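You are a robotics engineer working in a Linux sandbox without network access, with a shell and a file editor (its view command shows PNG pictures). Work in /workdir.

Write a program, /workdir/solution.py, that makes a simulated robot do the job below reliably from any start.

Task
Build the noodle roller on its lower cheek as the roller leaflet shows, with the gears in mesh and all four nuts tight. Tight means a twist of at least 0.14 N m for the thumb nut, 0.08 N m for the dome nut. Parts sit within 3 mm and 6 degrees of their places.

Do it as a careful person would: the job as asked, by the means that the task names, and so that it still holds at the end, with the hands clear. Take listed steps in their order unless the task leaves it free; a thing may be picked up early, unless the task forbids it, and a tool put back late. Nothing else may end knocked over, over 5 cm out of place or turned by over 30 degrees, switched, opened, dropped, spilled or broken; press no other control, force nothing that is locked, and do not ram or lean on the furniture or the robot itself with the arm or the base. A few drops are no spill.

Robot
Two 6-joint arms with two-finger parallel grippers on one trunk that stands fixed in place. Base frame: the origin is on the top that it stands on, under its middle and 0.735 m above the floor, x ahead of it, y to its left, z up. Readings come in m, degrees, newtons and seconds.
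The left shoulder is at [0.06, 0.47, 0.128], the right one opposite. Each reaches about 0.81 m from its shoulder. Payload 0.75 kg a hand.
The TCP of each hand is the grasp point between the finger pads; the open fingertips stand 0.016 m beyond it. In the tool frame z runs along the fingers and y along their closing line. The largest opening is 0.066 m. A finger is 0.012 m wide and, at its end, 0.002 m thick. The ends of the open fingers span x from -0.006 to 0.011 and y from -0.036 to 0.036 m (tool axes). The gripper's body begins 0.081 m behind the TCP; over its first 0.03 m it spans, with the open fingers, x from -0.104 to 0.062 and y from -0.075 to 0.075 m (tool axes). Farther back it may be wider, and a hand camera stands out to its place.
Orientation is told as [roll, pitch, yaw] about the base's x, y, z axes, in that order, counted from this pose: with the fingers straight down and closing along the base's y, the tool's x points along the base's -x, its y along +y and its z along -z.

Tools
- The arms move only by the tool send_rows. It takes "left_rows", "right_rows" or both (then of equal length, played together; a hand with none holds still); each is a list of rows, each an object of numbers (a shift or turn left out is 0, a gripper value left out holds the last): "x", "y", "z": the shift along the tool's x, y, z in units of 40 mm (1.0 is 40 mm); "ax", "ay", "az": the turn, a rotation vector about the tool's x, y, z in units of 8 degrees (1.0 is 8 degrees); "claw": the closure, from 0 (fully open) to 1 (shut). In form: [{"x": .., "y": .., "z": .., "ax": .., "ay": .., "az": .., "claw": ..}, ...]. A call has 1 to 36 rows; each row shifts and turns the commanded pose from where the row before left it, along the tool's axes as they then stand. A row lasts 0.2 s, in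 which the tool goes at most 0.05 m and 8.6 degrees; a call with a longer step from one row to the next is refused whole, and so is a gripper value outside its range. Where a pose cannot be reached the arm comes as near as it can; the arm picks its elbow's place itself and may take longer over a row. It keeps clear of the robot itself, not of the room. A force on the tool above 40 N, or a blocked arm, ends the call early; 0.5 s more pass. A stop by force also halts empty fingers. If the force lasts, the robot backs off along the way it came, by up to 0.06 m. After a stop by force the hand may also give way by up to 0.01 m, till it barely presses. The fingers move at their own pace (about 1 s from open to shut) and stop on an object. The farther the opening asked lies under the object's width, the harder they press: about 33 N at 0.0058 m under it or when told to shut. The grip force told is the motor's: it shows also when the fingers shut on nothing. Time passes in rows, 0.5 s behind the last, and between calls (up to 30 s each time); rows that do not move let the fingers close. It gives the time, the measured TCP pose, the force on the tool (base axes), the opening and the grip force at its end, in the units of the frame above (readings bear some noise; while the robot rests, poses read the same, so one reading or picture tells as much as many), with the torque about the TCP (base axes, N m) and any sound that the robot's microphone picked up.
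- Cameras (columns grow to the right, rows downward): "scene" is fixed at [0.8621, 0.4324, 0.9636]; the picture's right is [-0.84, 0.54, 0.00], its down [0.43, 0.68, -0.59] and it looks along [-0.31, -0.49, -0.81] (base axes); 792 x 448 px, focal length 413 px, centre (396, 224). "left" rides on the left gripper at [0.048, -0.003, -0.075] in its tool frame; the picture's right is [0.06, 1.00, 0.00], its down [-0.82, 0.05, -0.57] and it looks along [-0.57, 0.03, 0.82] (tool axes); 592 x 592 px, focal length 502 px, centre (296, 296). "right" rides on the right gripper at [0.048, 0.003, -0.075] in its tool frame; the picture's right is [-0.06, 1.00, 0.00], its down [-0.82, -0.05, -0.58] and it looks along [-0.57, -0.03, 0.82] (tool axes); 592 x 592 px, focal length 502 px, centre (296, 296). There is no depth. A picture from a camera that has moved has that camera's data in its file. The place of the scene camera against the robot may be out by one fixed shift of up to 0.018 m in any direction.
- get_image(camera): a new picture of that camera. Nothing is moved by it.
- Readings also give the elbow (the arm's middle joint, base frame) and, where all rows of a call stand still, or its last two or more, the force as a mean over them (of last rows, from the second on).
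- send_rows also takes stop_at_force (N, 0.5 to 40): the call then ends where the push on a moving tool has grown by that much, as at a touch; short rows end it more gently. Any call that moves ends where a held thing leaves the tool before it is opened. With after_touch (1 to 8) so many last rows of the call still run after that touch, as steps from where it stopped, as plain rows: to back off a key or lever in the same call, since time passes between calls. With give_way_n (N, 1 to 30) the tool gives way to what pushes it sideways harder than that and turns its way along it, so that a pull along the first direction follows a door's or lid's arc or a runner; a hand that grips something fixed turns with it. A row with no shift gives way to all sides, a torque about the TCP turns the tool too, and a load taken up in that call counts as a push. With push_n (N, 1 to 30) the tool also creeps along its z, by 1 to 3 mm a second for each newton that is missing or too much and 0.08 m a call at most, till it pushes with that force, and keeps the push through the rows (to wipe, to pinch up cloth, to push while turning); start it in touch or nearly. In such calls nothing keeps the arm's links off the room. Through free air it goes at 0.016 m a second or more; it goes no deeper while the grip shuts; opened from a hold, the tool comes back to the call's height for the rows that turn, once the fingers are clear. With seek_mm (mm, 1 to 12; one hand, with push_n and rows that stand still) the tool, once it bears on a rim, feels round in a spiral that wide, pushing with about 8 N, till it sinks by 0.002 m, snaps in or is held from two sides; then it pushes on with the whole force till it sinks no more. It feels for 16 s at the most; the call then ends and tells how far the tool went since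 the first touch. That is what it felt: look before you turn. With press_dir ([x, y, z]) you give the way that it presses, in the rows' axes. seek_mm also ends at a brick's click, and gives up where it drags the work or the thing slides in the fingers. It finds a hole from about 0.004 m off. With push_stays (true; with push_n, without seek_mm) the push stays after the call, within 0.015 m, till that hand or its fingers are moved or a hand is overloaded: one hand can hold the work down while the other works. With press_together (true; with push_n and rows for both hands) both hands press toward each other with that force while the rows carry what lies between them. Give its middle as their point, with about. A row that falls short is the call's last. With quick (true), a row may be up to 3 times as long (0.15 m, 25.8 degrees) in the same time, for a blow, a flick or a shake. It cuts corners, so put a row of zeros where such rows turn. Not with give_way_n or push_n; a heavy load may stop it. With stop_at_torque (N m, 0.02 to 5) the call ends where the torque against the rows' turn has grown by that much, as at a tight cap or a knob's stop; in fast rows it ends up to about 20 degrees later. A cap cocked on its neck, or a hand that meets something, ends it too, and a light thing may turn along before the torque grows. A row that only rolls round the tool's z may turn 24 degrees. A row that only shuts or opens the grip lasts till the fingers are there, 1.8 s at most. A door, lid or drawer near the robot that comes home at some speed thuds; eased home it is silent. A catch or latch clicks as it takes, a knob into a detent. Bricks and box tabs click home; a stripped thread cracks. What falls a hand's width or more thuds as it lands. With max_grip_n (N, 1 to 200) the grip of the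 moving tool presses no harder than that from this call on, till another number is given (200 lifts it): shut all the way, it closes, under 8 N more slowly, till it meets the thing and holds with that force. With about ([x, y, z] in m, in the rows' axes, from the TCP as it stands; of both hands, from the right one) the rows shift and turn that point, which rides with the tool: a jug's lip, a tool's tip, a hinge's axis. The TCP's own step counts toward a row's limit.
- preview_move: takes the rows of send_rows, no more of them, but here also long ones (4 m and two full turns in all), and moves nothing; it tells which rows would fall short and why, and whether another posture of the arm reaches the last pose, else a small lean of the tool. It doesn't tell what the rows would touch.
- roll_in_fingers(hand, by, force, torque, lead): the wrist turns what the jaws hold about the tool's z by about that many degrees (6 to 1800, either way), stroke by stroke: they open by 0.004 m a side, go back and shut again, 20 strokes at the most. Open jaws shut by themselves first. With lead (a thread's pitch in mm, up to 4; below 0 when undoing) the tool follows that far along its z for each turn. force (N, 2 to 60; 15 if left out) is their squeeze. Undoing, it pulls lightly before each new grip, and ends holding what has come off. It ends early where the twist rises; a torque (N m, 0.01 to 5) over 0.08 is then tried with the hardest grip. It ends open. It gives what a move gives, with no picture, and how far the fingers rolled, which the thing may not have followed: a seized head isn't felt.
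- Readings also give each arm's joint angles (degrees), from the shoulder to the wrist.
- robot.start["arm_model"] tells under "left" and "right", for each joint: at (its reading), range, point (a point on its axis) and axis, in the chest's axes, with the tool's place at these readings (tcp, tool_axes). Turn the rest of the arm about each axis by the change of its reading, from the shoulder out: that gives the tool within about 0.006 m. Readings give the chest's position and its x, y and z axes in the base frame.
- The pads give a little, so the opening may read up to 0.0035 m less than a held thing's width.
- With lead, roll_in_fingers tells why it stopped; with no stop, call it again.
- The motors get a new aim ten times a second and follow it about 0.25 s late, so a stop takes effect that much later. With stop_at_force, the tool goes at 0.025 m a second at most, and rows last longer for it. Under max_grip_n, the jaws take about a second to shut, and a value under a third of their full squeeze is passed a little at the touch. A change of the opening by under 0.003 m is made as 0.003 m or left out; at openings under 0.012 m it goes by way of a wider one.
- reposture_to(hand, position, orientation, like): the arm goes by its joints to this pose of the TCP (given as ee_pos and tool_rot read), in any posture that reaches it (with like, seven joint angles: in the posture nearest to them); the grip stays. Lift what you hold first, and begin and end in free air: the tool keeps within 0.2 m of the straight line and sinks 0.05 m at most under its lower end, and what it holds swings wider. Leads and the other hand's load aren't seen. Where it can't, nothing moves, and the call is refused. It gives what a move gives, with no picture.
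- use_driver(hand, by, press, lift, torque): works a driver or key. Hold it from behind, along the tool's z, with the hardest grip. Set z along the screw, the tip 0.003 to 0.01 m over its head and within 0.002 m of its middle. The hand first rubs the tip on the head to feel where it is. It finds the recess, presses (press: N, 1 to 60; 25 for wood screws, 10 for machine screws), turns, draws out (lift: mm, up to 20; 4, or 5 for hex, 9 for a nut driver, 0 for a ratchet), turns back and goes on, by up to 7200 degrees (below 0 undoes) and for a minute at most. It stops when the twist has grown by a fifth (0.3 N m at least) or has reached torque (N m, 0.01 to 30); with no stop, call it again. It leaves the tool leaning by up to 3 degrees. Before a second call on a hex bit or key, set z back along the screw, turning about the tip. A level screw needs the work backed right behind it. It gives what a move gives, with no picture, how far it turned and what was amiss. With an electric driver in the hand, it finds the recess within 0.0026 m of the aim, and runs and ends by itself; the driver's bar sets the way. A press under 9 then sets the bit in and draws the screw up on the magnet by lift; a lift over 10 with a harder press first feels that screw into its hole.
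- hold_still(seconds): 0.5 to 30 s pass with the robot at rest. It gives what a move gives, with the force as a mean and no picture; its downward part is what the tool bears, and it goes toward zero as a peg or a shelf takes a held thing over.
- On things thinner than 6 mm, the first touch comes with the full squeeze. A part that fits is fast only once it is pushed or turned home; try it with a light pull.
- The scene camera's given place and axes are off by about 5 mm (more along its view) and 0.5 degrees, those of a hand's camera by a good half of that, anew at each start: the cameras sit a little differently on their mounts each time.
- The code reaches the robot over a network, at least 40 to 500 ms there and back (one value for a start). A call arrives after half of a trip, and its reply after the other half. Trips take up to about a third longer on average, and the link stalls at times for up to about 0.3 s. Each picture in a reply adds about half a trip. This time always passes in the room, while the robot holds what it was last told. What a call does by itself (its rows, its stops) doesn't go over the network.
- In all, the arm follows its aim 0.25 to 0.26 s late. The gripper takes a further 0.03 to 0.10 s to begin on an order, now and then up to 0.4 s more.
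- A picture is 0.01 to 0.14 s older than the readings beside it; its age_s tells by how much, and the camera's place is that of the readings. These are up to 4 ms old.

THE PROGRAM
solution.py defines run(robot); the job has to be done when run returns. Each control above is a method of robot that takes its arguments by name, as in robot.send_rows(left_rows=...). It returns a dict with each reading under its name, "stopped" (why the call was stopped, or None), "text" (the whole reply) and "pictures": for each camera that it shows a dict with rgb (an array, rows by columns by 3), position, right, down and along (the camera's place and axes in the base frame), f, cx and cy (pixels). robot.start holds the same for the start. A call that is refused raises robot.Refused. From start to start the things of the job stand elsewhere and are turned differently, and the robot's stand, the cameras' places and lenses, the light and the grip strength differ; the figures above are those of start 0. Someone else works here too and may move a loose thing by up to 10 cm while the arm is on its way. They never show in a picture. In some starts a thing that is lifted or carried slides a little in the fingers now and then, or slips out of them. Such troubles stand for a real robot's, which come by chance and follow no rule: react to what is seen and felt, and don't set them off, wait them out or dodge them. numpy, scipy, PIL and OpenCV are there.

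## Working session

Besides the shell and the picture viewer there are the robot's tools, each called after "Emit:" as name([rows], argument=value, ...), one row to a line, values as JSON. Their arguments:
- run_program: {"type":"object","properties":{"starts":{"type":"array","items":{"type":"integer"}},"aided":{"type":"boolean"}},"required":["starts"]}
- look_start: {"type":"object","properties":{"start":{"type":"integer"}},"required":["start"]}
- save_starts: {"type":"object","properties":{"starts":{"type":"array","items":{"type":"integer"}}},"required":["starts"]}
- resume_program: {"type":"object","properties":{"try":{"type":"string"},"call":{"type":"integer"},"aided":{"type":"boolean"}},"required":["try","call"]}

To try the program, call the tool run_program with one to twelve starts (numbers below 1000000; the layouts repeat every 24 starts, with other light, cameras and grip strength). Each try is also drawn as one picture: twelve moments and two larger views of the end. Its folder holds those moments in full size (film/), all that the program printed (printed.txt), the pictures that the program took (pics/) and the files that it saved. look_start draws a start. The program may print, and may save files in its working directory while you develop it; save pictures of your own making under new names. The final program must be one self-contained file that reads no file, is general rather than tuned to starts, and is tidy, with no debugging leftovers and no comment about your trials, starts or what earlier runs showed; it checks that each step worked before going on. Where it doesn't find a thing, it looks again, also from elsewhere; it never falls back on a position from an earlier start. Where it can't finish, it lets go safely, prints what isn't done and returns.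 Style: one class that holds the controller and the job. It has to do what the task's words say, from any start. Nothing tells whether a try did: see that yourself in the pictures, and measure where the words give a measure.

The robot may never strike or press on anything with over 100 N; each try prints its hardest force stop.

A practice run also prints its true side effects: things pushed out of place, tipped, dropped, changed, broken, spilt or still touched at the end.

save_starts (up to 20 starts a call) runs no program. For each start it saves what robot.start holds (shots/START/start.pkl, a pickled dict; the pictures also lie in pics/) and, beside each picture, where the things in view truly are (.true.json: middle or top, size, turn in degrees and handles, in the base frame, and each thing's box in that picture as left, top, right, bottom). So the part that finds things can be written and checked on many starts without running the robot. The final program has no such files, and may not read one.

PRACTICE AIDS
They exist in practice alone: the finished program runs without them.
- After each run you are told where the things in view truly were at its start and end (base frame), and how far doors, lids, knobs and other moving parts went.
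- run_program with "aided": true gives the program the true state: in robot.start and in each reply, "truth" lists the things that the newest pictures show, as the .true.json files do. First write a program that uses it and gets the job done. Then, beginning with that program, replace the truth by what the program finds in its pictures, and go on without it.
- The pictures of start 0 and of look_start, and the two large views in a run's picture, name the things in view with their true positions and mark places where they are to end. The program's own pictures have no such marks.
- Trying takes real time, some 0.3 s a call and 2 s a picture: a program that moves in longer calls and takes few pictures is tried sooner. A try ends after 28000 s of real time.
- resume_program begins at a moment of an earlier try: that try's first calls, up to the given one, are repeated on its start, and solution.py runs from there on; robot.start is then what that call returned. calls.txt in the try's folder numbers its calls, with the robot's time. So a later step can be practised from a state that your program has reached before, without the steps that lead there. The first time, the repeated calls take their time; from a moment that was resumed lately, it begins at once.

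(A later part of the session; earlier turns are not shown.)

```bash
cd /workdir && cat src/g_handling.py src/h_nuts.py src/i_job.py
```

```text
    # ------------------------------------------------------------ handling parts

    def refit(self, part, pose, views, spread, pivot=None):
        pivot = shift(*placed(pose, part.shape.middle)) if pivot is None else pivot
        pose, share = track(part.shape, pose, views, pivot, spread, self.solids(part), part.least_share + 0.25)
        return true_phase(pose, views, self.solids(part)) if part.kind == "gear" else pose, share

    def play(self, arm, part):
        """The freedom of a part between a hand's fingers, just let go by them, or on its thread."""
        ahead, axis = unit(np.cross(self.tool(arm)[:3, 1], part.pose[:3, 2])), part.pose[:3, 2]
        pivot = frame(np.c_[ahead, np.cross(axis, ahead), axis], placed(part.pose, part.site.centre))
        yaw = 4 if part.shape.period else 0.01
        if part.home is not None:
            return pivot, [0.8, 0.8, yaw, 0.5, 0.5, 2]
        return pivot, [0.5, 2, yaw, 2, 0.4, 1.5] if part.holder else [1.5, 1.5, yaw, 0.9, 0.9, 3]

    def check_grip(self, arm, *views):
        """Sees how the part lies in the fingers; tells whether it is seen there."""
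        part, tool = arm.held, self.tool(arm)
        part.pose = tool @ part.grip
        pivot, spread = self.play(arm, part)
        seen, share = self.refit(part, part.pose, views, spread, pivot)
        LOG('grip', part.kind, DIFF(pivot, seen, part.pose), '%.2f' % share, arm.width)
        part.pose, part.grip = seen, inverse(tool) @ seen
        return share > part.least_share

    def pick(self, plan):
        arm, part = plan.arm, plan.part
        self.make_way(arm, part.pose @ plan.tool)
        self.open_for(arm, part.pose @ plan.tool, plan.site.width)
        self.travel(arm, self.solve(arm, shift(z=LIFT) @ part.pose @ plan.tool))
        self.glide(arm, shift(z=LIFT - 8 * MM) @ part.pose @ plan.tool)
        yaw = 3 if part.shape.period or 5 < tilt_of(part.pose) < 175 else 0.01
        seen, share = self.refit(part, part.pose, [self.snapshot(arm)], [0.01, 0.01, yaw, 2, 2, 0.1])
        LOG('pick', part.kind, plan.arm.hand, 'L%d' % ((180 - tilt_of(plan.tool)) * np.sign(plan.tool[2, 0])), 'c%d' % plan.cost, 'stage' if plan.goal is not None else '', (seen - part.pose)[:3, 3] * 1e3, '%.2f' % share)
        if share < part.least_share - 0.08 or gap(seen, part.pose)[1] > 20:
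            raise Trouble(f"the {part.kind} is not where it was")
        part.pose, part.site, part.turn = seen, plan.site, plan.turn
        self.grasp(arm, part, plan.tool)
        tool = self.tool(arm)
        self.glide(arm, shift(z=LIFT) @ tool, 5 * MM)
        if (self.tool(arm) - tool)[2, 3] < LIFT / 4:
            self.glide(arm, tool, push=0)
            self.release(arm)
            raise Trouble(f"the {part.kind} is stuck")
        if not self.check_grip(arm, self.snapshot(arm)):
            raise Trouble(f"the {part.kind} is not seen in the fingers")

    def grasp(self, arm, part, tool):
        """Comes down to a tool pose given in the part's frame, and shuts the fingers there."""
        self.glide(arm, shift(z=3 * MM) @ part.pose @ tool)
        self.settle(arm, shift(z=0.7 * MM) @ part.pose @ tool)
        self.jaws(arm, 0)
        if not -3.2 * MM < arm.width - part.site.width < 2 * MM:
            raise Trouble(f"the fingers missed the {part.kind}")
        off = placed(inverse(self.tool(arm)) @ part.pose, part.site.centre) - placed(inverse(tool), part.site.centre)
        part.grip = shift(*off * (1, 0, 1)) @ inverse(tool)
        arm.held, part.holder = part, arm

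    def release(self, arm):
        """Lets go of the part and rises from it."""
        part = arm.held
        self.glide(arm, self.tool(arm), push=0)
        part.pose = self.tool(arm) @ part.grip
        self.jaws(arm, part.site.width + JAW_PLAY)
        arm.held = part.holder = None
        self.glide(arm, shift(z=LIFT) @ self.tool(arm))

    def require_room(self, arm, tool):
        if not self.fits_in(arm, self.solve(arm, tool)):
            raise Trouble(f"the {arm.held.kind} has shifted too far in the fingers")

    def set_down(self, arm, goal):
        """Puts the held part down on the bench and sees how it has come to rest."""
        part, tool = arm.held, goal @ inverse(arm.held.grip)
        self.require_room(arm, tool)
        self.make_way(arm, tool)
        self.travel(arm, self.solve(arm, shift(z=LIFT) @ tool))
        self.check_grip(arm, self.snapshot(arm))
        if "roller" in part.kind and tilt_of(goal) < 1:
            self.settle(arm, shift(z=17 * MM) @ goal @ inverse(part.grip), part.grip[:3, 3])
            self.sink(arm, goal, 1.5 * MM, 8)
        else:
            lowest = [placed(pose, part.shape.points)[:, 2].min() for pose in (goal, tool @ part.grip)]
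            tool = shift(z=lowest[0] - lowest[1]) @ tool
            self.glide(arm, shift(z=4 * MM) @ tool)
            self.glide(arm, tool, 2 * MM, push=1.5)
        self.release(arm)
        self.refind(part)

    def put_aside(self, arm):
        """Sets the held part down wherever its present grip allows."""
        part = arm.held
        turns = spin("z", np.arange(0, 360, 360 if part.shape.period == 360 else 15))
        goals = np.vstack([place.pose @ turns for place in self.resting_places(part)])
        stance = self.stance(arm, goals @ inverse(part.grip), part.site.width + JAW_PLAY, self.solids(), LIFT)
        stance.cost += REGRIP_COST * 2 * (tilt_of(goals) > 45)
        _, index = self.easiest(stance)
        if index is None:
            raise Trouble(f"there is no place to put the {part.kind} down")
        self.set_down(arm, goals[index])

    # ------------------------------------------------------------ assembling

    def fitted(self, kind=None):
        return [part for part in self.parts if part.home is not None and kind in (None, part.kind)]

    def locate_assembly(self, views, members):
        """Follows the assembly, which may have slid in its nest or ridden up on a peg of it."""
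        framework = [member for member in members if member.kind in FRAMEWORK]
        others = self.solids(*framework) + [solid for arm in self.arms.values() if arm.held
                                            for solid in solids_at(self.tool(arm) @ arm.held.grip, arm.held.shape.solids)]
        pose, share = track(joined(framework), self.assembly, views, self.assembly @ shift(*ASSEMBLY_MIDDLE),
                            [1, 1, 3, 3, 3, 1], others, 0.55, gain=0.22)
        LOG(quiet=(share < .55 or tilt_of(pose) > 1) and LOG('ASSEMBLY', '%.2f' % share, DIFF(shift(*ASSEMBLY_MIDDLE), pose, np.eye(4))))
        level = shift(*placed(pose, ASSEMBLY_MIDDLE)[:2]) @ spin("z", yaw_of(pose)) @ shift(*-ASSEMBLY_MIDDLE[:2])
        self.assembly = level if tilt_of(pose) < 1.5 else pose
        for member in members:
            member.pose = self.assembly @ member.home
        return share

    def inspect(self, arm, part):
        """Fits the assembly and a part at it to the pictures of both hands.

        All ends up as this arm sees it; the other camera gets a motion of its own. Returns the share seen of the part.
        """
        views = [self.snapshot(arm), self.snapshot(self.other(arm))]
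        members = [member for member in self.fitted() if member is not part]
        self.locate_assembly(views, members)
        if part.holder:
            self.check_grip(arm, *views)
        else:
            (pivot, spread), goal = self.play(arm, part), self.seat_pose(part)
            guesses = part.pose, shift(z=(part.pose - goal)[2, 3] * (part.kind in THREADS)) @ goal
            part.pose, _ = max((self.refit(part, guess, views, spread, pivot) for guess in guesses), key=lambda fit: fit[1])
        middle = self.assembly @ shift(*ASSEMBLY_MIDDLE)
        freedoms = [self.play(arm, part), (middle, [0.3, 0.3, 1, 1.5, 1.5, 0.7]), (middle, [0.3, 0.3, 0.3, 1, 1, 1])]
        views[1].movers, movers = [2], [[0]]
        LOG(quiet=(P0 := part.pose, V0 := views[1].pose))
        for member in members:
            turning = member.kind in TURNING
            movers.append([1])
            if turning or member is part.mate:
                movers[-1] = [len(freedoms), 1]
                freedoms.append((member.pose, [0.25, 0.25, 5 if turning else 0.01, 0.2, 0.2, 0.1]))
        for sharpness, reaches in ((1, (6, 5, 4, 3)), (4, (4, 3, 2, 2))):
            close = closeups(views, placed(part.pose, part.shape.middle), 0.2, sharpness)
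            bodies = [(body.shape, body.pose, numbers) for body, numbers in zip([part] + members, movers)]
            motions = fit_bodies(bodies, freedoms, close, reaches, self.solids(part, *members))
            for body, numbers in zip([part] + members, movers):
                body.pose = moved(body.pose, motions, numbers)
            self.assembly = motions[1] @ self.assembly
            for view in views + close:
                view.pose = inverse(moved(np.eye(4), motions, view.movers)) @ view.pose
        for member in members:
            member.home = member.home @ spin("z", yaw_of(inverse(self.assembly @ member.home) @ member.pose))
        if part.holder:
            part.grip = inverse(self.tool(arm)) @ part.pose
        share = agreement(part.shape, part.pose, close, self.solids(part))
        LOG('see', DIFF(freedoms[0][0], part.pose, P0), '%.2f' % share, 'A', DIFF(middle, self.assembly, np.eye(4)), 'O', DIFF(middle, views[1].pose, V0)[3:], 'M', (part.mate.pose @ inverse(self.assembly @ part.mate.home) @ part.pose - part.pose)[:2, 3] * 1e3)
        return share

    @staticmethod
    def seat_pose(part):
        """Where the part is to end, going by how its mate stands now."""
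        pose = part.mate.pose @ inverse(part.mate.home) @ part.seat.pose @ part.turn
        return pose @ spin("z", wrapped(yaw_of(part.mate.pose) - yaw_of(pose), 90) if part.kind in KEYED else 0)

    def height(self, arm, goal):
        return (self.tool(arm) @ arm.held.grip - goal)[2, 3]

    def lower(self, arm, goal, stride, push=0, sway=0):
        """Takes the held part a stride down toward its goal, swaying it round with the wrist; returns its height."""
        tool, point, height = goal @ inverse(arm.held.grip), arm.held.grip[:3, 3], self.height(arm, goal)
        count = 13 if sway else 2 + int(stride / (6 * MM))
        heights = np.linspace(height, max(height - stride, -MM), count + 1)[1:]
        path = np.array(self.line(arm, shift(z=heights) @ tool, point))
        phase = np.arange(count) * 2 * np.pi / 5
        circle_round = np.c_[np.cos(phase), np.sin(phase)] * sway * np.sqrt(np.sin(np.linspace(0.3, np.pi, count)).clip(0))[:, None]
        path[:, 3:5] += circle_round @ np.linalg.pinv(jacobian(arm, path[0], point)[3:5, 3:5]).T
        self.follow(arm, path, push=push)
        LOG(' low %.0f %d %.1f' % (stride * 1e3, push, sway * 1e3), (self.tool(arm) @ arm.held.grip - goal)[:3, 3] * 1e3)
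        return self.height(arm, goal)

    def hover(self, arm, depth, aside):
        """Brings the held part to just over this height above its seat, looking until both stay as they were seen.

        The part is taken to lie so far aside in the direction in which the hand's camera sees it least well.
        """
        part = arm.held
        for _ in range(4):
            tool = self.seat_pose(part) @ inverse(part.grip)
            self.glide(arm, shift(z=depth + 9 * MM) @ tool, point=part.grip[:3, 3])
            if self.inspect(arm, part) < part.least_share - 0.05:
                raise Trouble(f"the {part.kind} is not seen in the fingers")
            distance, angle = gap(tool, self.seat_pose(part) @ inverse(part.grip))
            if distance < 3 * MM and angle < 3:
                break
        part.grip = inverse(self.tool(arm)) @ shift(*self.play(arm, part)[0][:3, 0] * aside) @ part.pose
        tool = self.seat_pose(part) @ inverse(part.grip)
        self.require_room(arm, tool)
        self.settle(arm, shift(z=depth + 3 * MM) @ tool, part.grip[:3, 3])

    def sink(self, arm, goal, until, hardest):
        """Lowers the part to a height, pushing harder and swaying where it sticks; tells whether it got there."""
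        part, height, push = arm.held, self.height(arm, goal), 0
        while height > until and push <= hardest:
            stride = 30 * MM if part.kind == "sleeve" and height < part.seat.depth - 10 * MM else 8 * MM
            before, height = height, self.lower(arm, goal, *((2 * MM, push, 1.3 * MM) if push else (stride,)))
            push = 0 if before - height > (2 * MM if push else 0.6 * stride) else 2 * push or 2
        return height <= until

    def enter(self, arm, depth):
        """Takes the held part a little way into or onto what it meets at this height above its seat."""
        for aside in (0, 0, 1.2, -1.2, 2.2, -2.2):
            self.hover(arm, depth, aside * MM)
            if self.sink(arm, self.seat_pose(arm.held), depth - 3 * MM, 4):
                return
        raise Trouble(f"the {arm.held.kind} does not enter")

    def mesh(self, arm):
        """Turns the second gear, and its roller with it, until its teeth drop between those of the first."""
        gear, (first,) = arm.held, self.fitted("gear")
        if not self.sink(arm, self.seat_pose(gear), 19 * MM, 16):
            return
        for trial in (0, 0, 4, -4, 8, -8):
            self.inspect(arm, gear)
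            phase = yaw_of(first.home) + yaw_of(inverse(self.assembly) @ gear.pose)
            turn = spin("z", yaw_of(inverse(self.seat_pose(gear)) @ gear.pose) + wrapped(15 - phase, 30) + trial)
            LOG('mesh', phase, yaw_of(turn))
            gear.mate.home, gear.mate.pose = gear.mate.home @ turn, gear.mate.pose @ turn
            self.glide(arm, shift(z=13 * MM) @ self.seat_pose(gear) @ inverse(gear.grip), point=gear.grip[:3, 3], push=0)
            if self.sink(arm, self.seat_pose(gear), 7 * MM, 4):
                return

    def book(self, part, doubt=0.0):
        """Counts a part as fitted if it stands in its seat, or a nut at the start of its thread; tells whether it does."""
        off = (part.pose - self.seat_pose(part))[:3, 3]
        LOG('seated', part.kind, off * 1e3, 'yaw %.1f' % yaw_of(inverse(self.seat_pose(part)) @ part.pose))
        if norm(off[:2]) < 2 * MM + doubt and off[2] < part.seat.spare + doubt:
            turn = spin("z", yaw_of(inverse(self.assembly @ part.seat.pose) @ part.pose))
            part.home = shift(z=off[2] * (part.kind in THREADS)) @ part.seat.pose @ turn
        return part.home is not None

    def insert(self, arm):
        """Puts the held part into its seat; a nut goes as far as the start of its thread."""
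        part = arm.held
        way = shift(z=np.linspace(part.seat.depth + HOVER, 0, 4)) @ self.seat_pose(part) @ inverse(part.grip)
        self.make_way(arm, *way)
        self.travel(arm, self.solve(arm, way[0]))
        self.enter(arm, part.seat.depth)
        if part.kind == "upper cheek":
            self.enter(arm, ROD_ENDS)
        if part.kind == "gear" and self.fitted("gear"):
            self.mesh(arm)
        for hardest in (8, 16, 16):
            if not arm.held:
                self.grasp(arm, part, inverse(part.grip))
            self.sink(arm, self.seat_pose(part), part.seat.spare, hardest)
            self.release(arm)
            if self.inspect(arm, part) < 0.35 or norm((part.pose - self.seat_pose(part))[:2, 3]) > 3 * MM:
                break
            if self.book(part):
                return
        raise Trouble(f"the {part.kind} does not go home")

    def find_on_mate(self, part):
        """Sees whether a part that got away over its seat has slid onto its mate."""
        goal = self.seat_pose(part)
        if norm((part.pose - goal)[:2, 3]) > 0.015:
            return False
        views = self.look_round(placed(goal, part.shape.middle), part.shape.radius)
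        spread = [2, 2, 4 if part.shape.period else 0.01, 1, 1, 3]
        guesses = shift(z=np.arange(0, min(part.seat.depth, 0.03), 0.008)) @ goal
        pose, share = max((self.refit(part, guess, views, spread) for guess in guesses), key=lambda fit: fit[1])
        LOG('on mate', part.kind, (pose - goal)[:3, 3] * 1e3, '%.2f' % share)
        if share < part.least_share + 0.1 or norm((pose - goal)[:2, 3]) > 4 * MM:
            return False
        part.pose = pose
        self.book(part, doubt=MM)
        return True

    # ------------------------------------------------------------ screwing

    def wrist_torque(self, arm):
        """How hard the wrist is turning clockwise."""
        return -forward(arm, arm.told)[:3, 2] @ self.reply[f"{arm.hand}_torque"]

    def nut_height(self, arm, nut):
        """Sees how far above its seat the nut stands."""
        nut.pose = shift(z=(nut.home - nut.seat.pose)[2, 3]) @ self.seat_pose(nut)
        share = self.inspect(arm, nut)
        off = (nut.pose - self.seat_pose(nut))[:3, 3]
        LOG('height', off * 1e3, 'was %.1f' % ((nut.home - nut.seat.pose)[2, 3] * 1e3))
        if share < 0.3 or norm(off[:2]) > 3 * MM:
            raise Trouble(f"the {nut.kind} is not seen on its thread")
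        nut.home = shift(z=max(off[2], 0)) @ nut.seat.pose
        return max(off[2], 0)

    def begin_stroke(self, nut, stance, height, firm=False):
        """Brings the open jaws round the nut, ready for a stroke, and returns that stroke."""
        arm = stance.arm
        stroke = self.stroke(nut, stance, height, self.obstacles(arm, nut), firm)
        if not stroke.length:
            raise Trouble(f"there is no room to turn the {nut.kind}")
        swung_back = about(self.seat_pose(nut)[:3, 3], spin("z", -stroke.first))
        start = (swung_back if firm else shift(z=-stance.rise)) @ stroke.tool
        depth = (inverse(start) @ self.tool(arm))[2, 3]
        if depth < -7 * MM:
            self.open_for(arm, start, THREADS[nut.kind].width)
            self.settle(arm, start @ shift(z=depth))
        self.glide(arm, start, 16 * MM)
        self.settle(arm, start)
        LOG('stroke %d %d' % (stroke.first, stroke.last), 'bite %.1f' % (stroke.worth / stroke.length * 1e3 - 10), 'q3 %d' % arm.told[2], 'rise %.1f' % (stance.rise * 1e3))
        return stroke

    def run_down(self, nut, stance, height):
        """Turns the nut some way down with a light grip; tells whether it should be on its seat by now.

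        The jaws shut only a little below its width, so they cannot shove it if they lose it.
        """
        arm, thread = stance.arm, THREADS[nut.kind]
        target = height - 3 * MM if height > 3.5 * MM else -0.3 * MM
        stroke, rises = self.begin_stroke(nut, stance, max(target, 0)), []
        aim = self.aim_for(arm, self.solve(arm, shift(z=-stance.rise) @ stroke.tool))
        first, last = aim @ spin("z", [stroke.first, stroke.last])
        while height > target and len(rises) < 16:
            self.send(arm, [thread.width + JAW_PLAY, first, thread.width - 3.5 * MM, last], max_grip_n=8)
            strayed = (self.tool(arm) - stroke.tool)[:3, 3]
            rises.append(strayed[2])
            LOG(' roll T%d' % (1e3 * self.wrist_torque(arm)), 'w%.1f' % (arm.width * 1e3), self.reply[arm.hand + '_grip_force'], strayed * 1e3)
            if arm.width < thread.width - 2.3 * MM:
                break
            height += stance.attitude[2, 2] * thread.pitch * stroke.length / 360
            nut.home = shift(z=max(height, 0)) @ nut.seat.pose
            if abs(sum(rises[-2:])) > 6 * MM or norm(strayed[:2]) > 3 * MM:
                break
        stance.rise = np.clip(stance.rise + sum(rises) / (len(rises) + 2), -2 * MM, 3 * MM)
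        self.send(arm, [thread.width + JAW_PLAY, aim @ spin("z", stroke.first / 3)], max_grip_n=200)
        stance.drags.append(0.01 - self.wrist_torque(arm))
        return height <= 0

    @staticmethod
    def is_tight(twists, wanted):
        """Whether the last of these noisy readings show a twist; the fewer they are, the further they must exceed it."""
        counts = np.arange(1, len(twists) + 1)
        margins = np.where(counts < 24, 0.17 / np.sqrt(counts), 0)
        return (np.cumsum(twists[::-1]) / counts > wanted + margins)[1:].any()

    def tighten(self, nut, stance):
        """Twists the nut with the hardest grip; tells whether it has come tight."""
        arm, thread, twists = stance.arm, THREADS[nut.kind], stance.twists
        for _ in range(4):
            stroke, turned, tight = self.begin_stroke(nut, stance, 0, firm=True), 0, False
            self.jaws(arm, thread.width - JAW_PLAY)
            centre = placed(inverse(self.tool(arm)) @ self.seat_pose(nut), (0, 0, thread.top - 4.5 * MM))
            while not tight and turned < stroke.length and arm.width > thread.width - 3 * MM:
                step = min(5 if sum(twists[-2:]) > thread.twist else 8, stroke.length - turned + 2)
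                swing = about(placed(self.tool(arm), centre), spin("z", -step))
                self.glide(arm, swing @ self.tool(arm), 14 * MM, centre, push=0)
                if turned:
                    twists.append((self.wrist_torque(arm) - np.median(stance.drags)) / -stance.attitude[2, 2])
                LOG(' twist %d - %d' % (self.wrist_torque(arm) * 1e3, np.median(stance.drags) * 1e3), 'w%.1f' % (arm.width * 1e3), (placed(self.tool(arm), centre) - placed(self.seat_pose(nut), (0, 0, thread.top - 4.5 * MM))) * 1e3)
                turned, tight = turned + step, self.is_tight(twists, thread.twist)
            self.jaws(arm, thread.width + JAW_PLAY)
            if tight or turned < stroke.length:
                break
        return tight

    def hold_knob(self, hold, nut):
        arm, (crank,) = hold.arm, self.fitted("crank")
        self.make_way(arm, crank.pose @ hold.tool)
        self.jaws(arm, KNOB.width + JAW_PLAY)
        self.travel(arm, self.solve(arm, shift(z=LIFT) @ crank.pose @ hold.tool))
        self.nut_height(arm, nut)
        self.glide(arm, shift(z=3 * MM) @ crank.pose @ hold.tool)
        self.settle(arm, crank.pose @ hold.tool)
        self.jaws(arm, 0, max_grip_n=12)
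        if abs(arm.width - KNOB.width) > 3 * MM:
            raise Trouble("the fingers missed the crank's knob")
        self.glide(arm, self.tool(arm), push=0)

    def leave_knob(self, arm, nut):
        self.jaws(arm, KNOB.width + JAW_PLAY, max_grip_n=200)
        self.make_way(arm, *shift(z=[0, LIFT]) @ self.tool(arm))
        self.glide(arm, shift(z=LIFT) @ self.tool(arm))
        self.nut_height(arm, nut)

    def aim_crank(self, nut):
        """Swings the crank by its knob to where the leaflet shows it."""
        def swing():
            angle = np.clip(wrapped(yaw_of(crank.seat.pose) - yaw_of(crank.home)), -20, 20)
            knobs = (crank.pose @ spin("z", [0, angle]) @ shift(*KNOB.centre))[:, :3, 3]
            return angle, shift(*knobs[1] - knobs[0])

        (crank,) = self.fitted("crank")
        for _ in range(6):
            angle, motion = swing()
            LOG('crank off %.1f' % angle)
            if abs(angle) < 3:
                return
            at_end = solids_at(inverse(motion), self.solids(crank))
            hold = min((self.knob_hold(arm, at_end) for arm in self.arms.values()), key=lambda hold: hold.cost)
            if hold.cost == np.inf:
                break
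            self.hold_knob(hold, nut)
            angle, motion = swing()
            self.glide(hold.arm, motion @ self.tool(hold.arm), 3 * MM, push=0)
            for part in self.fitted():
                if part.kind in TURNING:
                    part.home = part.home @ spin("z", angle * np.sign(part.home[1, 3]))
            self.leave_knob(hold.arm, nut)
        raise Trouble("the crank cannot be turned to its place")

    def screw(self, nut):
        """Runs a nut down its thread and tightens it; for the dome nut, the other hand keeps the crank from turning."""
        stance = self.nut_stance(nut)
        arm, height = stance.arm, (nut.home - nut.seat.pose)[2, 3]
        tool = self.over_nut(nut, stance.attitude, height, 8 * MM)
        LOG('screw', arm.hand, '%d' % (180 - tilt_of(tool)), 'c%d' % stance.cost)
        if stance.hold:
            self.hold_knob(stance.hold, nut)
        else:
            self.make_way(arm, *tool @ spin("z", (-135, -45, 45, 135)))
        self.jaws(arm, THREADS[nut.kind].width + JAW_PLAY, max_grip_n=200)
        self.travel(arm, self.solve(arm, tool @ shift(z=-HOVER)))
        heights, seated = [], False
        while True:
            if stance.hold and stance.hold.arm.width < KNOB.width - 3 * MM:
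                raise Trouble("the crank's knob has slipped out of the fingers")
            heights.append(self.nut_height(arm, nut))
            if len(heights) > 7 and min(heights[-7:]) > min(heights[:-7]) - 0.3 * MM:
                raise Trouble(f"the {nut.kind} does not come tight")
            try:
                if seated and heights[-1] < 0.8 * MM and self.tighten(nut, stance):
                    break
                seated = self.run_down(nut, stance, heights[-1])
            except Trouble:
                if not any(words in self.reply["text"] for words in ("left the tool", "out of reach")):
                    raise
                self.jaws(arm, THREADS[nut.kind].width + JAW_PLAY, max_grip_n=200)
                self.regain(arm)
        self.glide(arm, tool @ shift(z=-HOVER))
        if self.nut_height(arm, nut) > 1.5 * MM:
            raise Trouble(f"the {nut.kind} has jammed above its seat")
        nut.home, nut.tight = nut.seat.pose, True
        if stance.hold:
            self.leave_knob(stance.hold.arm, nut)

    # ------------------------------------------------------------ the sequence

    def recover(self):
        """After a mishap: frees both hands, and sees where the part in work has got to."""
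        for arm in self.arms.values():
            part, arm.friction, arm.doubt = arm.held, np.zeros((6, 2)), FRICTION_DOUBT
            if part:
                self.jaws(arm, 0)
                part.pose = self.tool(arm) @ part.grip
                if arm.width < 2 * MM:
                    arm.held = part.holder = None
            elif self.reply[f"{arm.hand}_grip_force"] > 2:
                self.jaws(arm, arm.width + JAW_PLAY)
            self.regain(arm)
        part = self.in_work
        if part and part.holder:
            self.put_aside(part.holder)
        elif part and part.home is None and not (part.seat and self.find_on_mate(part)):
            self.refind(part)
        self.in_work = None

    def next_move(self, seat):
        plan = seat.kind == "upper cheek" and self.rescue() or self.choose(seat)
        if plan is None:
            self.search_bench(len(self.failures) + 1)
            plan = self.choose(seat)
        if plan is None:
            raise Trouble(f"no {seat.kind} is found within reach")
        return plan

    def fill(self, seat):
        """Carries out one step of the leaflet, trying anew after a mishap."""
        self.failures, part, troubled = [], None, False
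        for _ in range(MISHAPS + 10):
            try:
                if troubled:
                    self.recover()
                troubled = False
                if part is None or part.home is None:
                    plan = self.next_move(seat)
                    part = self.in_work = plan.part
                    self.pick(plan)
                    if plan.goal is not None:
                        self.set_down(plan.arm, plan.goal @ plan.turn)
                        continue
                    self.insert(plan.arm)
                if seat.kind in THREADS and not part.tight:
                    LOG(quiet=CHECK(self, 'screw'))
                    self.screw(part)
                if seat.kind == "dome nut":
                    self.aim_crank(part)
                return
            except (Trouble, self.robot.Refused) as trouble:
                LOG('TROUBLE', trouble)
                self.failures.append(self.tool(self.last_moved))
                if len(self.failures) > MISHAPS:
                    raise
                troubled = True
        raise Trouble(f"the {seat.kind} cannot be brought to its seat")

    def withdraw(self):
        """Lets go of everything and takes both hands away."""
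        for step in (self.recover, *[lambda arm=arm: self.park(arm) for arm in self.arms.values()] * 2):
            try:
                step()
            except (Trouble, self.robot.Refused) as trouble:
                LOG('TROUBLE', trouble)
                continue

    def run(self):
        left_to_do = list(SEATS)
        try:
            self.find_bench()
            for arm in self.arms.values():
                self.survey(arm)
            self.detect(self.views)
            while left_to_do:
                self.fill(left_to_do[0])
                left_to_do.pop(0)
        except (Trouble, self.robot.Refused) as trouble:
            print(f"Stopped, as {trouble}. Not fitted: {', '.join(seat.kind for seat in left_to_do)}.")
        self.withdraw()


def run(robot):
    RollerBuilder(robot).run()
```

```bash
cd /workdir && cat src/e_finding.py src/f_planning.py
```

```text
    # ------------------------------------------------------------ finding parts

    def missing(self):
        return Counter(seat.kind for seat in SEATS) - Counter(part.kind for part in self.parts)

    def forget(self, part):
        self.parts = [other for other in self.parts if other is not part]

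    def detect(self, views):
        """Adds the missing kinds of parts that the views show."""
        for view in views:
            colour = mat_colour(view, self.solids())
            view.mat = view.arm.mat = view.arm.mat if colour is None else colour
        peaks = tint_peaks(views, self.solids())
        for material, kinds in MATERIALS.items():
            for _, place in sorted(peaks[material][:9], key=lambda peak: distances(peak[1], self.leaflet) < 0.025):
                wanted = [kind for kind in kinds if kind in self.missing()]
                if wanted and clearance(place[None], 0, self.solids()[1:]) > 5 * MM:
                    inland = (np.abs(place - BOARD.pose[:3, 3]) < BOARD.half - 0.02)[:2].all()
                    self.recognise(wanted, views, place, 7 * MM, np.linspace(BOARD_TOP, 0, 1 if inland else 6))

    def recognise(self, kinds, views, place, doubt, grounds):
        """Adds the one of these kinds that fits near a place, if any does; the usual attitudes are tried first."""
        best, solids = (0.0, None, None), self.solids()
        for stage, kind in product((0, 1), kinds):
            if best[0] < 0.67:
                shape, reach = SHAPES[kind], 0.35 * SHAPES[kind].radius + doubt
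                if kind in ATTITUDES:
                    fits = [search(shape, ATTITUDES[kind][stage], views, place, reach, solids, grounds)]
                else:
                    fits = [search_cheek(views, place + (0, 0, 0.03 * stage), self.parts[0].pose, solids)]
                if kind in TALL and stage == 0:
                    fits.append(search_standing(shape, views, place, reach, solids, grounds[0]))
                for pose, share in fits:
                    if share > best[0] and clearance(placed(pose, [shape.middle]), 0, solids) > MM:
                        best = share, kind, at_rest(shape, pose)
        LOG('detect', best[1], round(best[0], 2), place * 1e3)
        if best[0] > 0.59:
            self.add(*best[1:])

    def confirm(self, part, views):
        """Fits a loose part anew where it was last, and forgets it if it is not there."""
        seen, share = self.refit(part, part.pose, views, [5, 5, 5, 3, 3, 3])
        LOG('confirm', part.kind, DIFF(shift(*part.pose[:3, 3]), seen, part.pose), '%.2f' % share)
        part.pose = at_rest(part.shape, seen)
        if share < part.least_share + 0.08:
            self.forget(part)

    def look_round(self, place, radius):
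        """Pictures of a place from above and from both sides, by the nearer hand."""
        arm = min(self.arms.values(), key=lambda arm: norm(place - placed(arm.base, arm.shoulder)))
        self.park(self.other(arm))
        views = [self.look(arm, place, swing, slant, 0.24 + radius, lowest=0.07 + 1.8 * radius)
                 for swing, slant in ((0, 5), (55, 38), (-55, 38))]
        return [view for view in views if view]

    def refind(self, part):
        """Looks for a loose part at and round the place where it was last."""
        place = placed(part.pose, part.shape.middle) * (1, 1, 0)
        views = self.look_round(place + (0, 0, 0.025), part.shape.radius)
        self.confirm(part, views)
        if views and part.kind in self.missing():
            self.detect(views)
        for height in self.ledges(place):
            if part.kind in self.missing():
                spot = place + (0, 0, height + 0.01)
                sights = views if height < 0.06 else self.look_round(spot, part.shape.radius)
                self.recognise([part.kind], sights, spot, 0.04 - 0.2 * part.shape.radius, np.array([height]))

    def ledges(self, place):
        """The heights of the flat tops round a place."""
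        tops = [(solid.pose[2, 3] + solid.half[2], solid) for solid in self.solids()
                if not solid.round and solid.half[:2].min() > 0.012 and tilt_of(solid.pose) < 6]
        return sorted({round(top, 3) for top, solid in tops if distances(place + (0, 0, top), solid) < 0.035})

    def search_bench(self, turn):
        """Looks over the whole bench again, from other places in each turn, and finds the loose parts anew."""
        views = []
        for arm in self.arms.values():
            self.park(self.other(arm))
            side = -SIDE[arm.hand]
            for x, y, swing, slant in SURVEY:
                target = np.array([x + 45 * np.cos(2 * turn), side * y + 45 * np.sin(2 * turn), 15]) * MM
                views.append(self.look(arm, target, (-1) ** turn * side * swing, slant + 6, 0.36, lowest=0.21))
        views = [view for view in views if view]
        for part in self.parts:
            if part.home is None:
                middle = placed(part.pose, part.shape.middle)
                self.confirm(part, varied([view for view in views if in_sight(view, middle[None])[0]], middle, 5))
        self.detect(views)

    # ------------------------------------------------------------ choosing grips

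    def misgiving(self, tools):
        """What it costs to try attitudes of the hand again that have led to mishaps in this step."""
        return sum(4.0 * ((tools[..., :3, :3] * failed[:3, :3]).sum((-1, -2)) > 2.85) for failed in self.failures[1:])

    def stance(self, arm, tools, opening, solids, rise):
        """Joint angles for tool poses that the hand has to leave straight upward, and what speaks against each."""
        joints, raised = self.solve(arm, tools), self.solve(arm, shift(z=rise) @ tools)
        margin = np.minimum(self.margin(arm, joints), self.margin(arm, raised))
        slope, upward = np.abs(tools[:, 2, 1]), tools[:, 2, 2]
        lowest = (tools[:, 2, :3] @ HAND_CORNERS.T).min(1) + tools[:, 2, 3]
        cost = 25 / (np.abs(margin) + 3) + 12 * slope + 4 * (1 + upward) + self.misgiving(tools)
        cost[(margin < 0) | (slope > 0.5) | (upward > 0.1) | (lowest < 2 * MM)] = np.inf
        return Record(arm=arm, joints=joints, raised=raised, cost=cost, opening=opening, solids=solids, crowding={})

    def crowding(self, stance, index):
        """What the things around add to the cost of one of a stance's poses, and of the way up from it."""
        if index not in stance.crowding:
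            cost = 0.0
            for joints, wanted in zip(np.linspace(stance.joints[index], stance.raised[index], 3), (0.5, 1, 1.5)):
                hand = stance.arm, joints, stance.solids, stance.opening
                room = self.room(*hand, caution=3.5)
                tight = room < 0 and (room < -0.015 or self.room(*hand, caution=wanted) < 0)
                if tight and (room < -0.015 or self.room(*hand, caution=wanted / 2) < 0):
                    cost = np.inf
                    break
                cost = max(cost, TIGHT_COST * tight - 0.5 * room / MM)
            stance.crowding[index] = cost
        return stance.crowding[index]

    def easiest(self, stance, bound=np.inf):
        """The cost and the number of a stance's best pose; the number is None if no cost is under the bound."""
        best = None
        for index in np.argsort(stance.cost):
            if stance.cost[index] >= bound:
                break
            if stance.cost[index] + self.crowding(stance, index) < bound:
                bound, best = stance.cost[index] + stance.crowding[index], index
        return bound, best

    def grips(self, arm, part, site, pose, rise):
        """The stance for a site's grips, with the part in a pose."""
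        key = arm.hand, id(site), pose.tobytes()
        if key not in self.stances:
            solids = self.solids(part) + solids_at(pose, part.shape.solids)
            self.stances[key] = self.stance(arm, pose @ site.tools, site.width + JAW_PLAY, solids, rise)
        return self.stances[key]

    def transfer(self, part, start, goal=None, bound=np.inf):
        """The best way to bring a part to a pose, or else to its seat, in one grip; None if none is under the bound."""
        end, rise = (self.seat_pose(part), part.seat.depth + HOVER) if goal is None else (goal, LIFT)
        keyed = goal is None or part.shape.period == 360
        turns, plan = np.arange(0, 360, keyed * part.shape.period or 10), None
        for site, arm in product(GRIP_SITES[part.kind], self.arms.values()):
            if site is JOURNAL and max(tilt_of(start), tilt_of(end)) > 25:
                continue
            take = self.grips(arm, part, site, start, LIFT)
            costs = take.cost + site.cost + site.blindness * (goal is None)
            first = np.flatnonzero(costs < bound)
            if not len(first):
                continue
            put = self.grips(arm, part, site, end, rise)
            first, turn = grid(first, turns)
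            last = (first + turn * len(AZIMUTHS) // 360) % len(AZIMUTHS)
            costs = costs[first] + put.cost[last] + abs(take.joints[first] - put.joints[last])[:, 5] / 80
            for k in np.argsort(costs):
                if costs[k] >= bound:
                    break
                known = costs[k] + put.crowding.get(last[k], 0)
                if known < bound and known + self.crowding(take, first[k]) < bound:
                    cost = costs[k] + take.crowding[first[k]] + self.crowding(put, last[k])
                    if cost < bound:
                        bound, plan = cost, Record(cost=cost, part=part, arm=arm, site=site, tool=site.tools[first[k]],
                                                   turn=spin("z", turn[k]), goal=goal)
        return plan

    def free_spots(self, part):
        """Roomy places on the board, the best first; by turns they are handy for one arm, the other, and both."""
        x, y = grid(np.arange(-0.03, 0.215, 0.01), np.arange(-0.33, 0.335, 0.01))
        spots, cramped, chosen = np.c_[x, y, np.full_like(x, BOARD_TOP)], 0, []
        things = [solid for solid in self.solids(part) if solid is not self.fixtures[0]]
        for height, wanted, weight in ((0.005, part.shape.radius + 0.03, 10), (0.11, 0.095, 2)):
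            room = np.min([distances(spots + (0, 0, height), solid) for solid in things], axis=0)
            cramped += weight * np.maximum(wanted - room, 0)
        far = [abs(norm((spots - placed(arm.base, arm.shoulder))[:, :2]) - 0.45) for arm in self.arms.values()]
        for strain in (*far, np.maximum(*far)) * 5:
            chosen.append(spots[(cramped + strain).argmin()])
            cramped += norm(spots - chosen[-1]) < 0.045
        return chosen

    def resting_places(self, part):
        """Poses in which the part can be set down, each with the upright pose at the same place and its cost."""
        own = [shift(*np.array(place) * MM) for kind, place in KIT_PLACES if kind == part.kind and kind != "sleeve"]
        places = [Record(pose=pose, upright=None, cost=REGRIP_COST) for pose in own]
        for rank, spot in enumerate(self.free_spots(part)):
            poses = [resting(part.shape, attitude, spot) for attitude in RESTS[part.kind]]
            for pose in poses:
                if tilt_of(pose) < 45:
                    places.append(Record(pose=pose, upright=None, cost=REGRIP_COST + 7 * (rank > 2)))
                elif rank <= 2:
                    places.append(Record(pose=pose, upright=(own + poses)[0], cost=2 * REGRIP_COST))
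        return sorted(places, key=lambda place: place.cost)

    def choose(self, seat):
        """The next move toward filling a seat: straight there, or to where the part can be gripped better; or None."""
        self.stances, best = {}, Record(cost=HOPELESS, part=None)
        parts = [part for part in self.parts if part.kind == seat.kind and part.home is None]
        for part in parts:
            part.seat, part.turn = seat, np.eye(4)
            part.mate = min(self.fitted(seat.mate), key=lambda mate: norm((mate.home - seat.pose)[:3, 3]))
            best = self.transfer(part, part.pose, None, best.cost) or best
        for part in parts:
            for place in self.resting_places(part) if best.cost > REGRIP_COST + 5 else []:
                first = self.transfer(part, part.pose, place.pose, best.cost - place.cost - 2)
                sequels = [(None, 0)] + (place.upright is not None) * [(place.upright, 2 * REGRIP_COST)]
                for end, more in sequels if first else []:
                    so_far = first.cost + place.cost + more
                    second = self.transfer(part, place.pose, end, best.cost - so_far)
                    if second:
                        best, first.cost = first, so_far + second.cost
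                        break
        return best if best.part else None

    def later_cost(self, part, pose):
        """What it will cost to take a part from this pose once the assembly has grown up to its step."""
        step = max(k for k, seat in enumerate(SEATS) if seat.kind == part.kind)
        grown = [solid for seat in SEATS[:step] for solid in solids_at(seat.pose, SHAPES[seat.kind].solids)]
        cost = HOPELESS
        for site, arm in product(GRIP_SITES[part.kind], self.arms.values()):
            stance = self.stance(arm, pose @ site.tools, site.width + JAW_PLAY, self.solids(part) + grown, LIFT)
            stance.cost += site.cost
            cost, _ = self.easiest(stance, cost)
            if cost < REGRIP_COST:
                break
        return cost

    def rescue(self):
        """A move that takes a part from where the growing assembly would bar the way to it; or None."""
        self.stances = {}
        for part in self.parts:
            cost = self.later_cost(part, part.pose) if part.home is None and part.kind != "upper cheek" else 0
            for place in self.resting_places(part) if cost > TIGHT_COST else []:
                plan = self.transfer(part, part.pose, place.pose, cost - place.cost)
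                if plan and self.later_cost(part, place.pose) < REGRIP_COST:
                    return plan
        return None

    # ------------------------------------------------------------ choosing how to turn nuts

    def over_nut(self, nut, attitude, height, bite):
        """The tool pose whose axis goes through a nut at this height, with the fingertips a bite past its top."""
        middle = placed(self.seat_pose(nut), (0, 0, height + THREADS[nut.kind].top - 4.5 * MM))
        return shift(*middle) @ attitude @ shift(z=bite + 4.5 * MM * attitude[..., 2, 2] - FINGERTIP[2])

    def stroke(self, nut, stance, height, solids, firm=False):
        """The best stroke for a nut at this height: a tool pose, and the angles between which it can turn clockwise.

        A light stroke rolls the wrist; a firm one swings the whole hand round the nut's own axis.
        """
        def leeway(angles):
            swung = about(self.seat_pose(nut)[:3, 3], spin("z", -angles)) @ tool
            tools, reached = swung if firm else tool @ spin("z", angles), 0
            for angle, joints, slope in zip(angles, self.solve(arm, tools), np.abs(tools[:, 2, 1])):
                if (slope > min(0.3, (2 * bite - 7 * MM) / width) or self.margin(arm, joints) < 0
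                        or self.room(arm, joints + SAG, solids, width + JAW_PLAY, caution=0.5) < 0):
                    break
                reached = angle
            return reached

        arm, width = stance.arm, THREADS[nut.kind].width
        turns, best = np.linspace(0, 24 if firm else 47, 9), Record(worth=0, length=0)
        for bite in BITES:
            if best.length < 2 * turns[-1]:
                tool = self.over_nut(nut, stance.attitude, height, bite) @ shift(-(2.5 if firm else 1.5) * MM)
                first, last = leeway(-turns), leeway(turns)
                worth = (last - first) * (bite + 10 * MM)
                if worth > best.worth:
                    best = Record(worth=worth, tool=tool, first=first, last=last, length=last - first)
        return best

    def upright_attitudes(self, nut):
        """For each arm and several directions, the least lean at which it reaches the nut; the least come first."""
        found, leans = [], np.arange(0, 50)
        for arm, swing in product(self.arms.values(), (0, -15, 15, -30, 30, -50, 50)):
            attitudes = leaning(heading(nut.pose[:3, 3] - placed(arm.base, arm.shoulder)) + swing, leans)
            tools = self.over_nut(nut, attitudes, 0, 8 * MM) @ spin("z", 180)
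            elbow = self.solve(arm, tools)[:, 2] - max(arm.offsets[2], 0)
            raised = self.solve(arm, shift(z=8 * MM) @ tools @ shift(z=-HOVER))
            for index in np.flatnonzero((elbow > np.where(leans < 10, 55, 34)) & (self.margin(arm, raised) > 0))[:1]:
                found.append((leans[index] + abs(swing) / 50, arm, attitudes[index]))
        return sorted(found, key=lambda entry: entry[0])

    def knob_hold(self, arm, more_solids):
        """A hand's best grip on the crank's knob; its cost is infinite if there is none."""
        (crank,) = self.fitted("crank")
        holds = self.stance(arm, crank.pose @ KNOB.tools, KNOB.width + JAW_PLAY, self.solids() + more_solids, LIFT)
        cost, index = self.easiest(holds)
        return Record(cost=cost, arm=arm, tool=KNOB.tools[index or 0], joints=holds.joints[index or 0])

    def nut_stance(self, nut):
        """How a hand best stands over a nut, and for the dome nut how the other one holds the crank meanwhile."""
        best = Record(cost=np.inf)
        for cost, arm, attitude in self.upright_attitudes(nut):
            solids, hold = self.solids(nut), None
            if nut.kind == "dome nut" and cost + 11 < best.cost:
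                tool = self.over_nut(nut, attitude, 0, 8 * MM)
                rolling = solids_at(tool, ROLLING_HAND) + self.body(arm, self.solve(arm, tool))[-1:]
                hold = self.knob_hold(self.other(arm), rolling)
                cost += hold.cost
                solids += self.body(hold.arm, hold.joints, KNOB.width + JAW_PLAY)
            for roll in (180, 0, 135, 225, 90, 270, 45, 315):
                stance = Record(arm=arm, attitude=attitude @ spin("z", roll), hold=hold, rise=MM, twists=[],
                                drags=[WRIST_DRAG] * 3, cost=cost + 4 * abs(np.sin(np.radians(roll))))
                if stance.cost + 11 < best.cost and abs(stance.attitude[2, 1]) < 0.15:
                    light, firm = (self.stroke(nut, stance, 0, solids, firm).worth for firm in (False, True))
                    stance.cost += 20 / light + 2 / firm + self.misgiving(stance.attitude) if light * firm else np.inf
                    best = min(best, stance, key=lambda option: option.cost)
        if best.cost == np.inf:
            raise Trouble(f"there is no room to turn the {nut.kind}")
        return best
```

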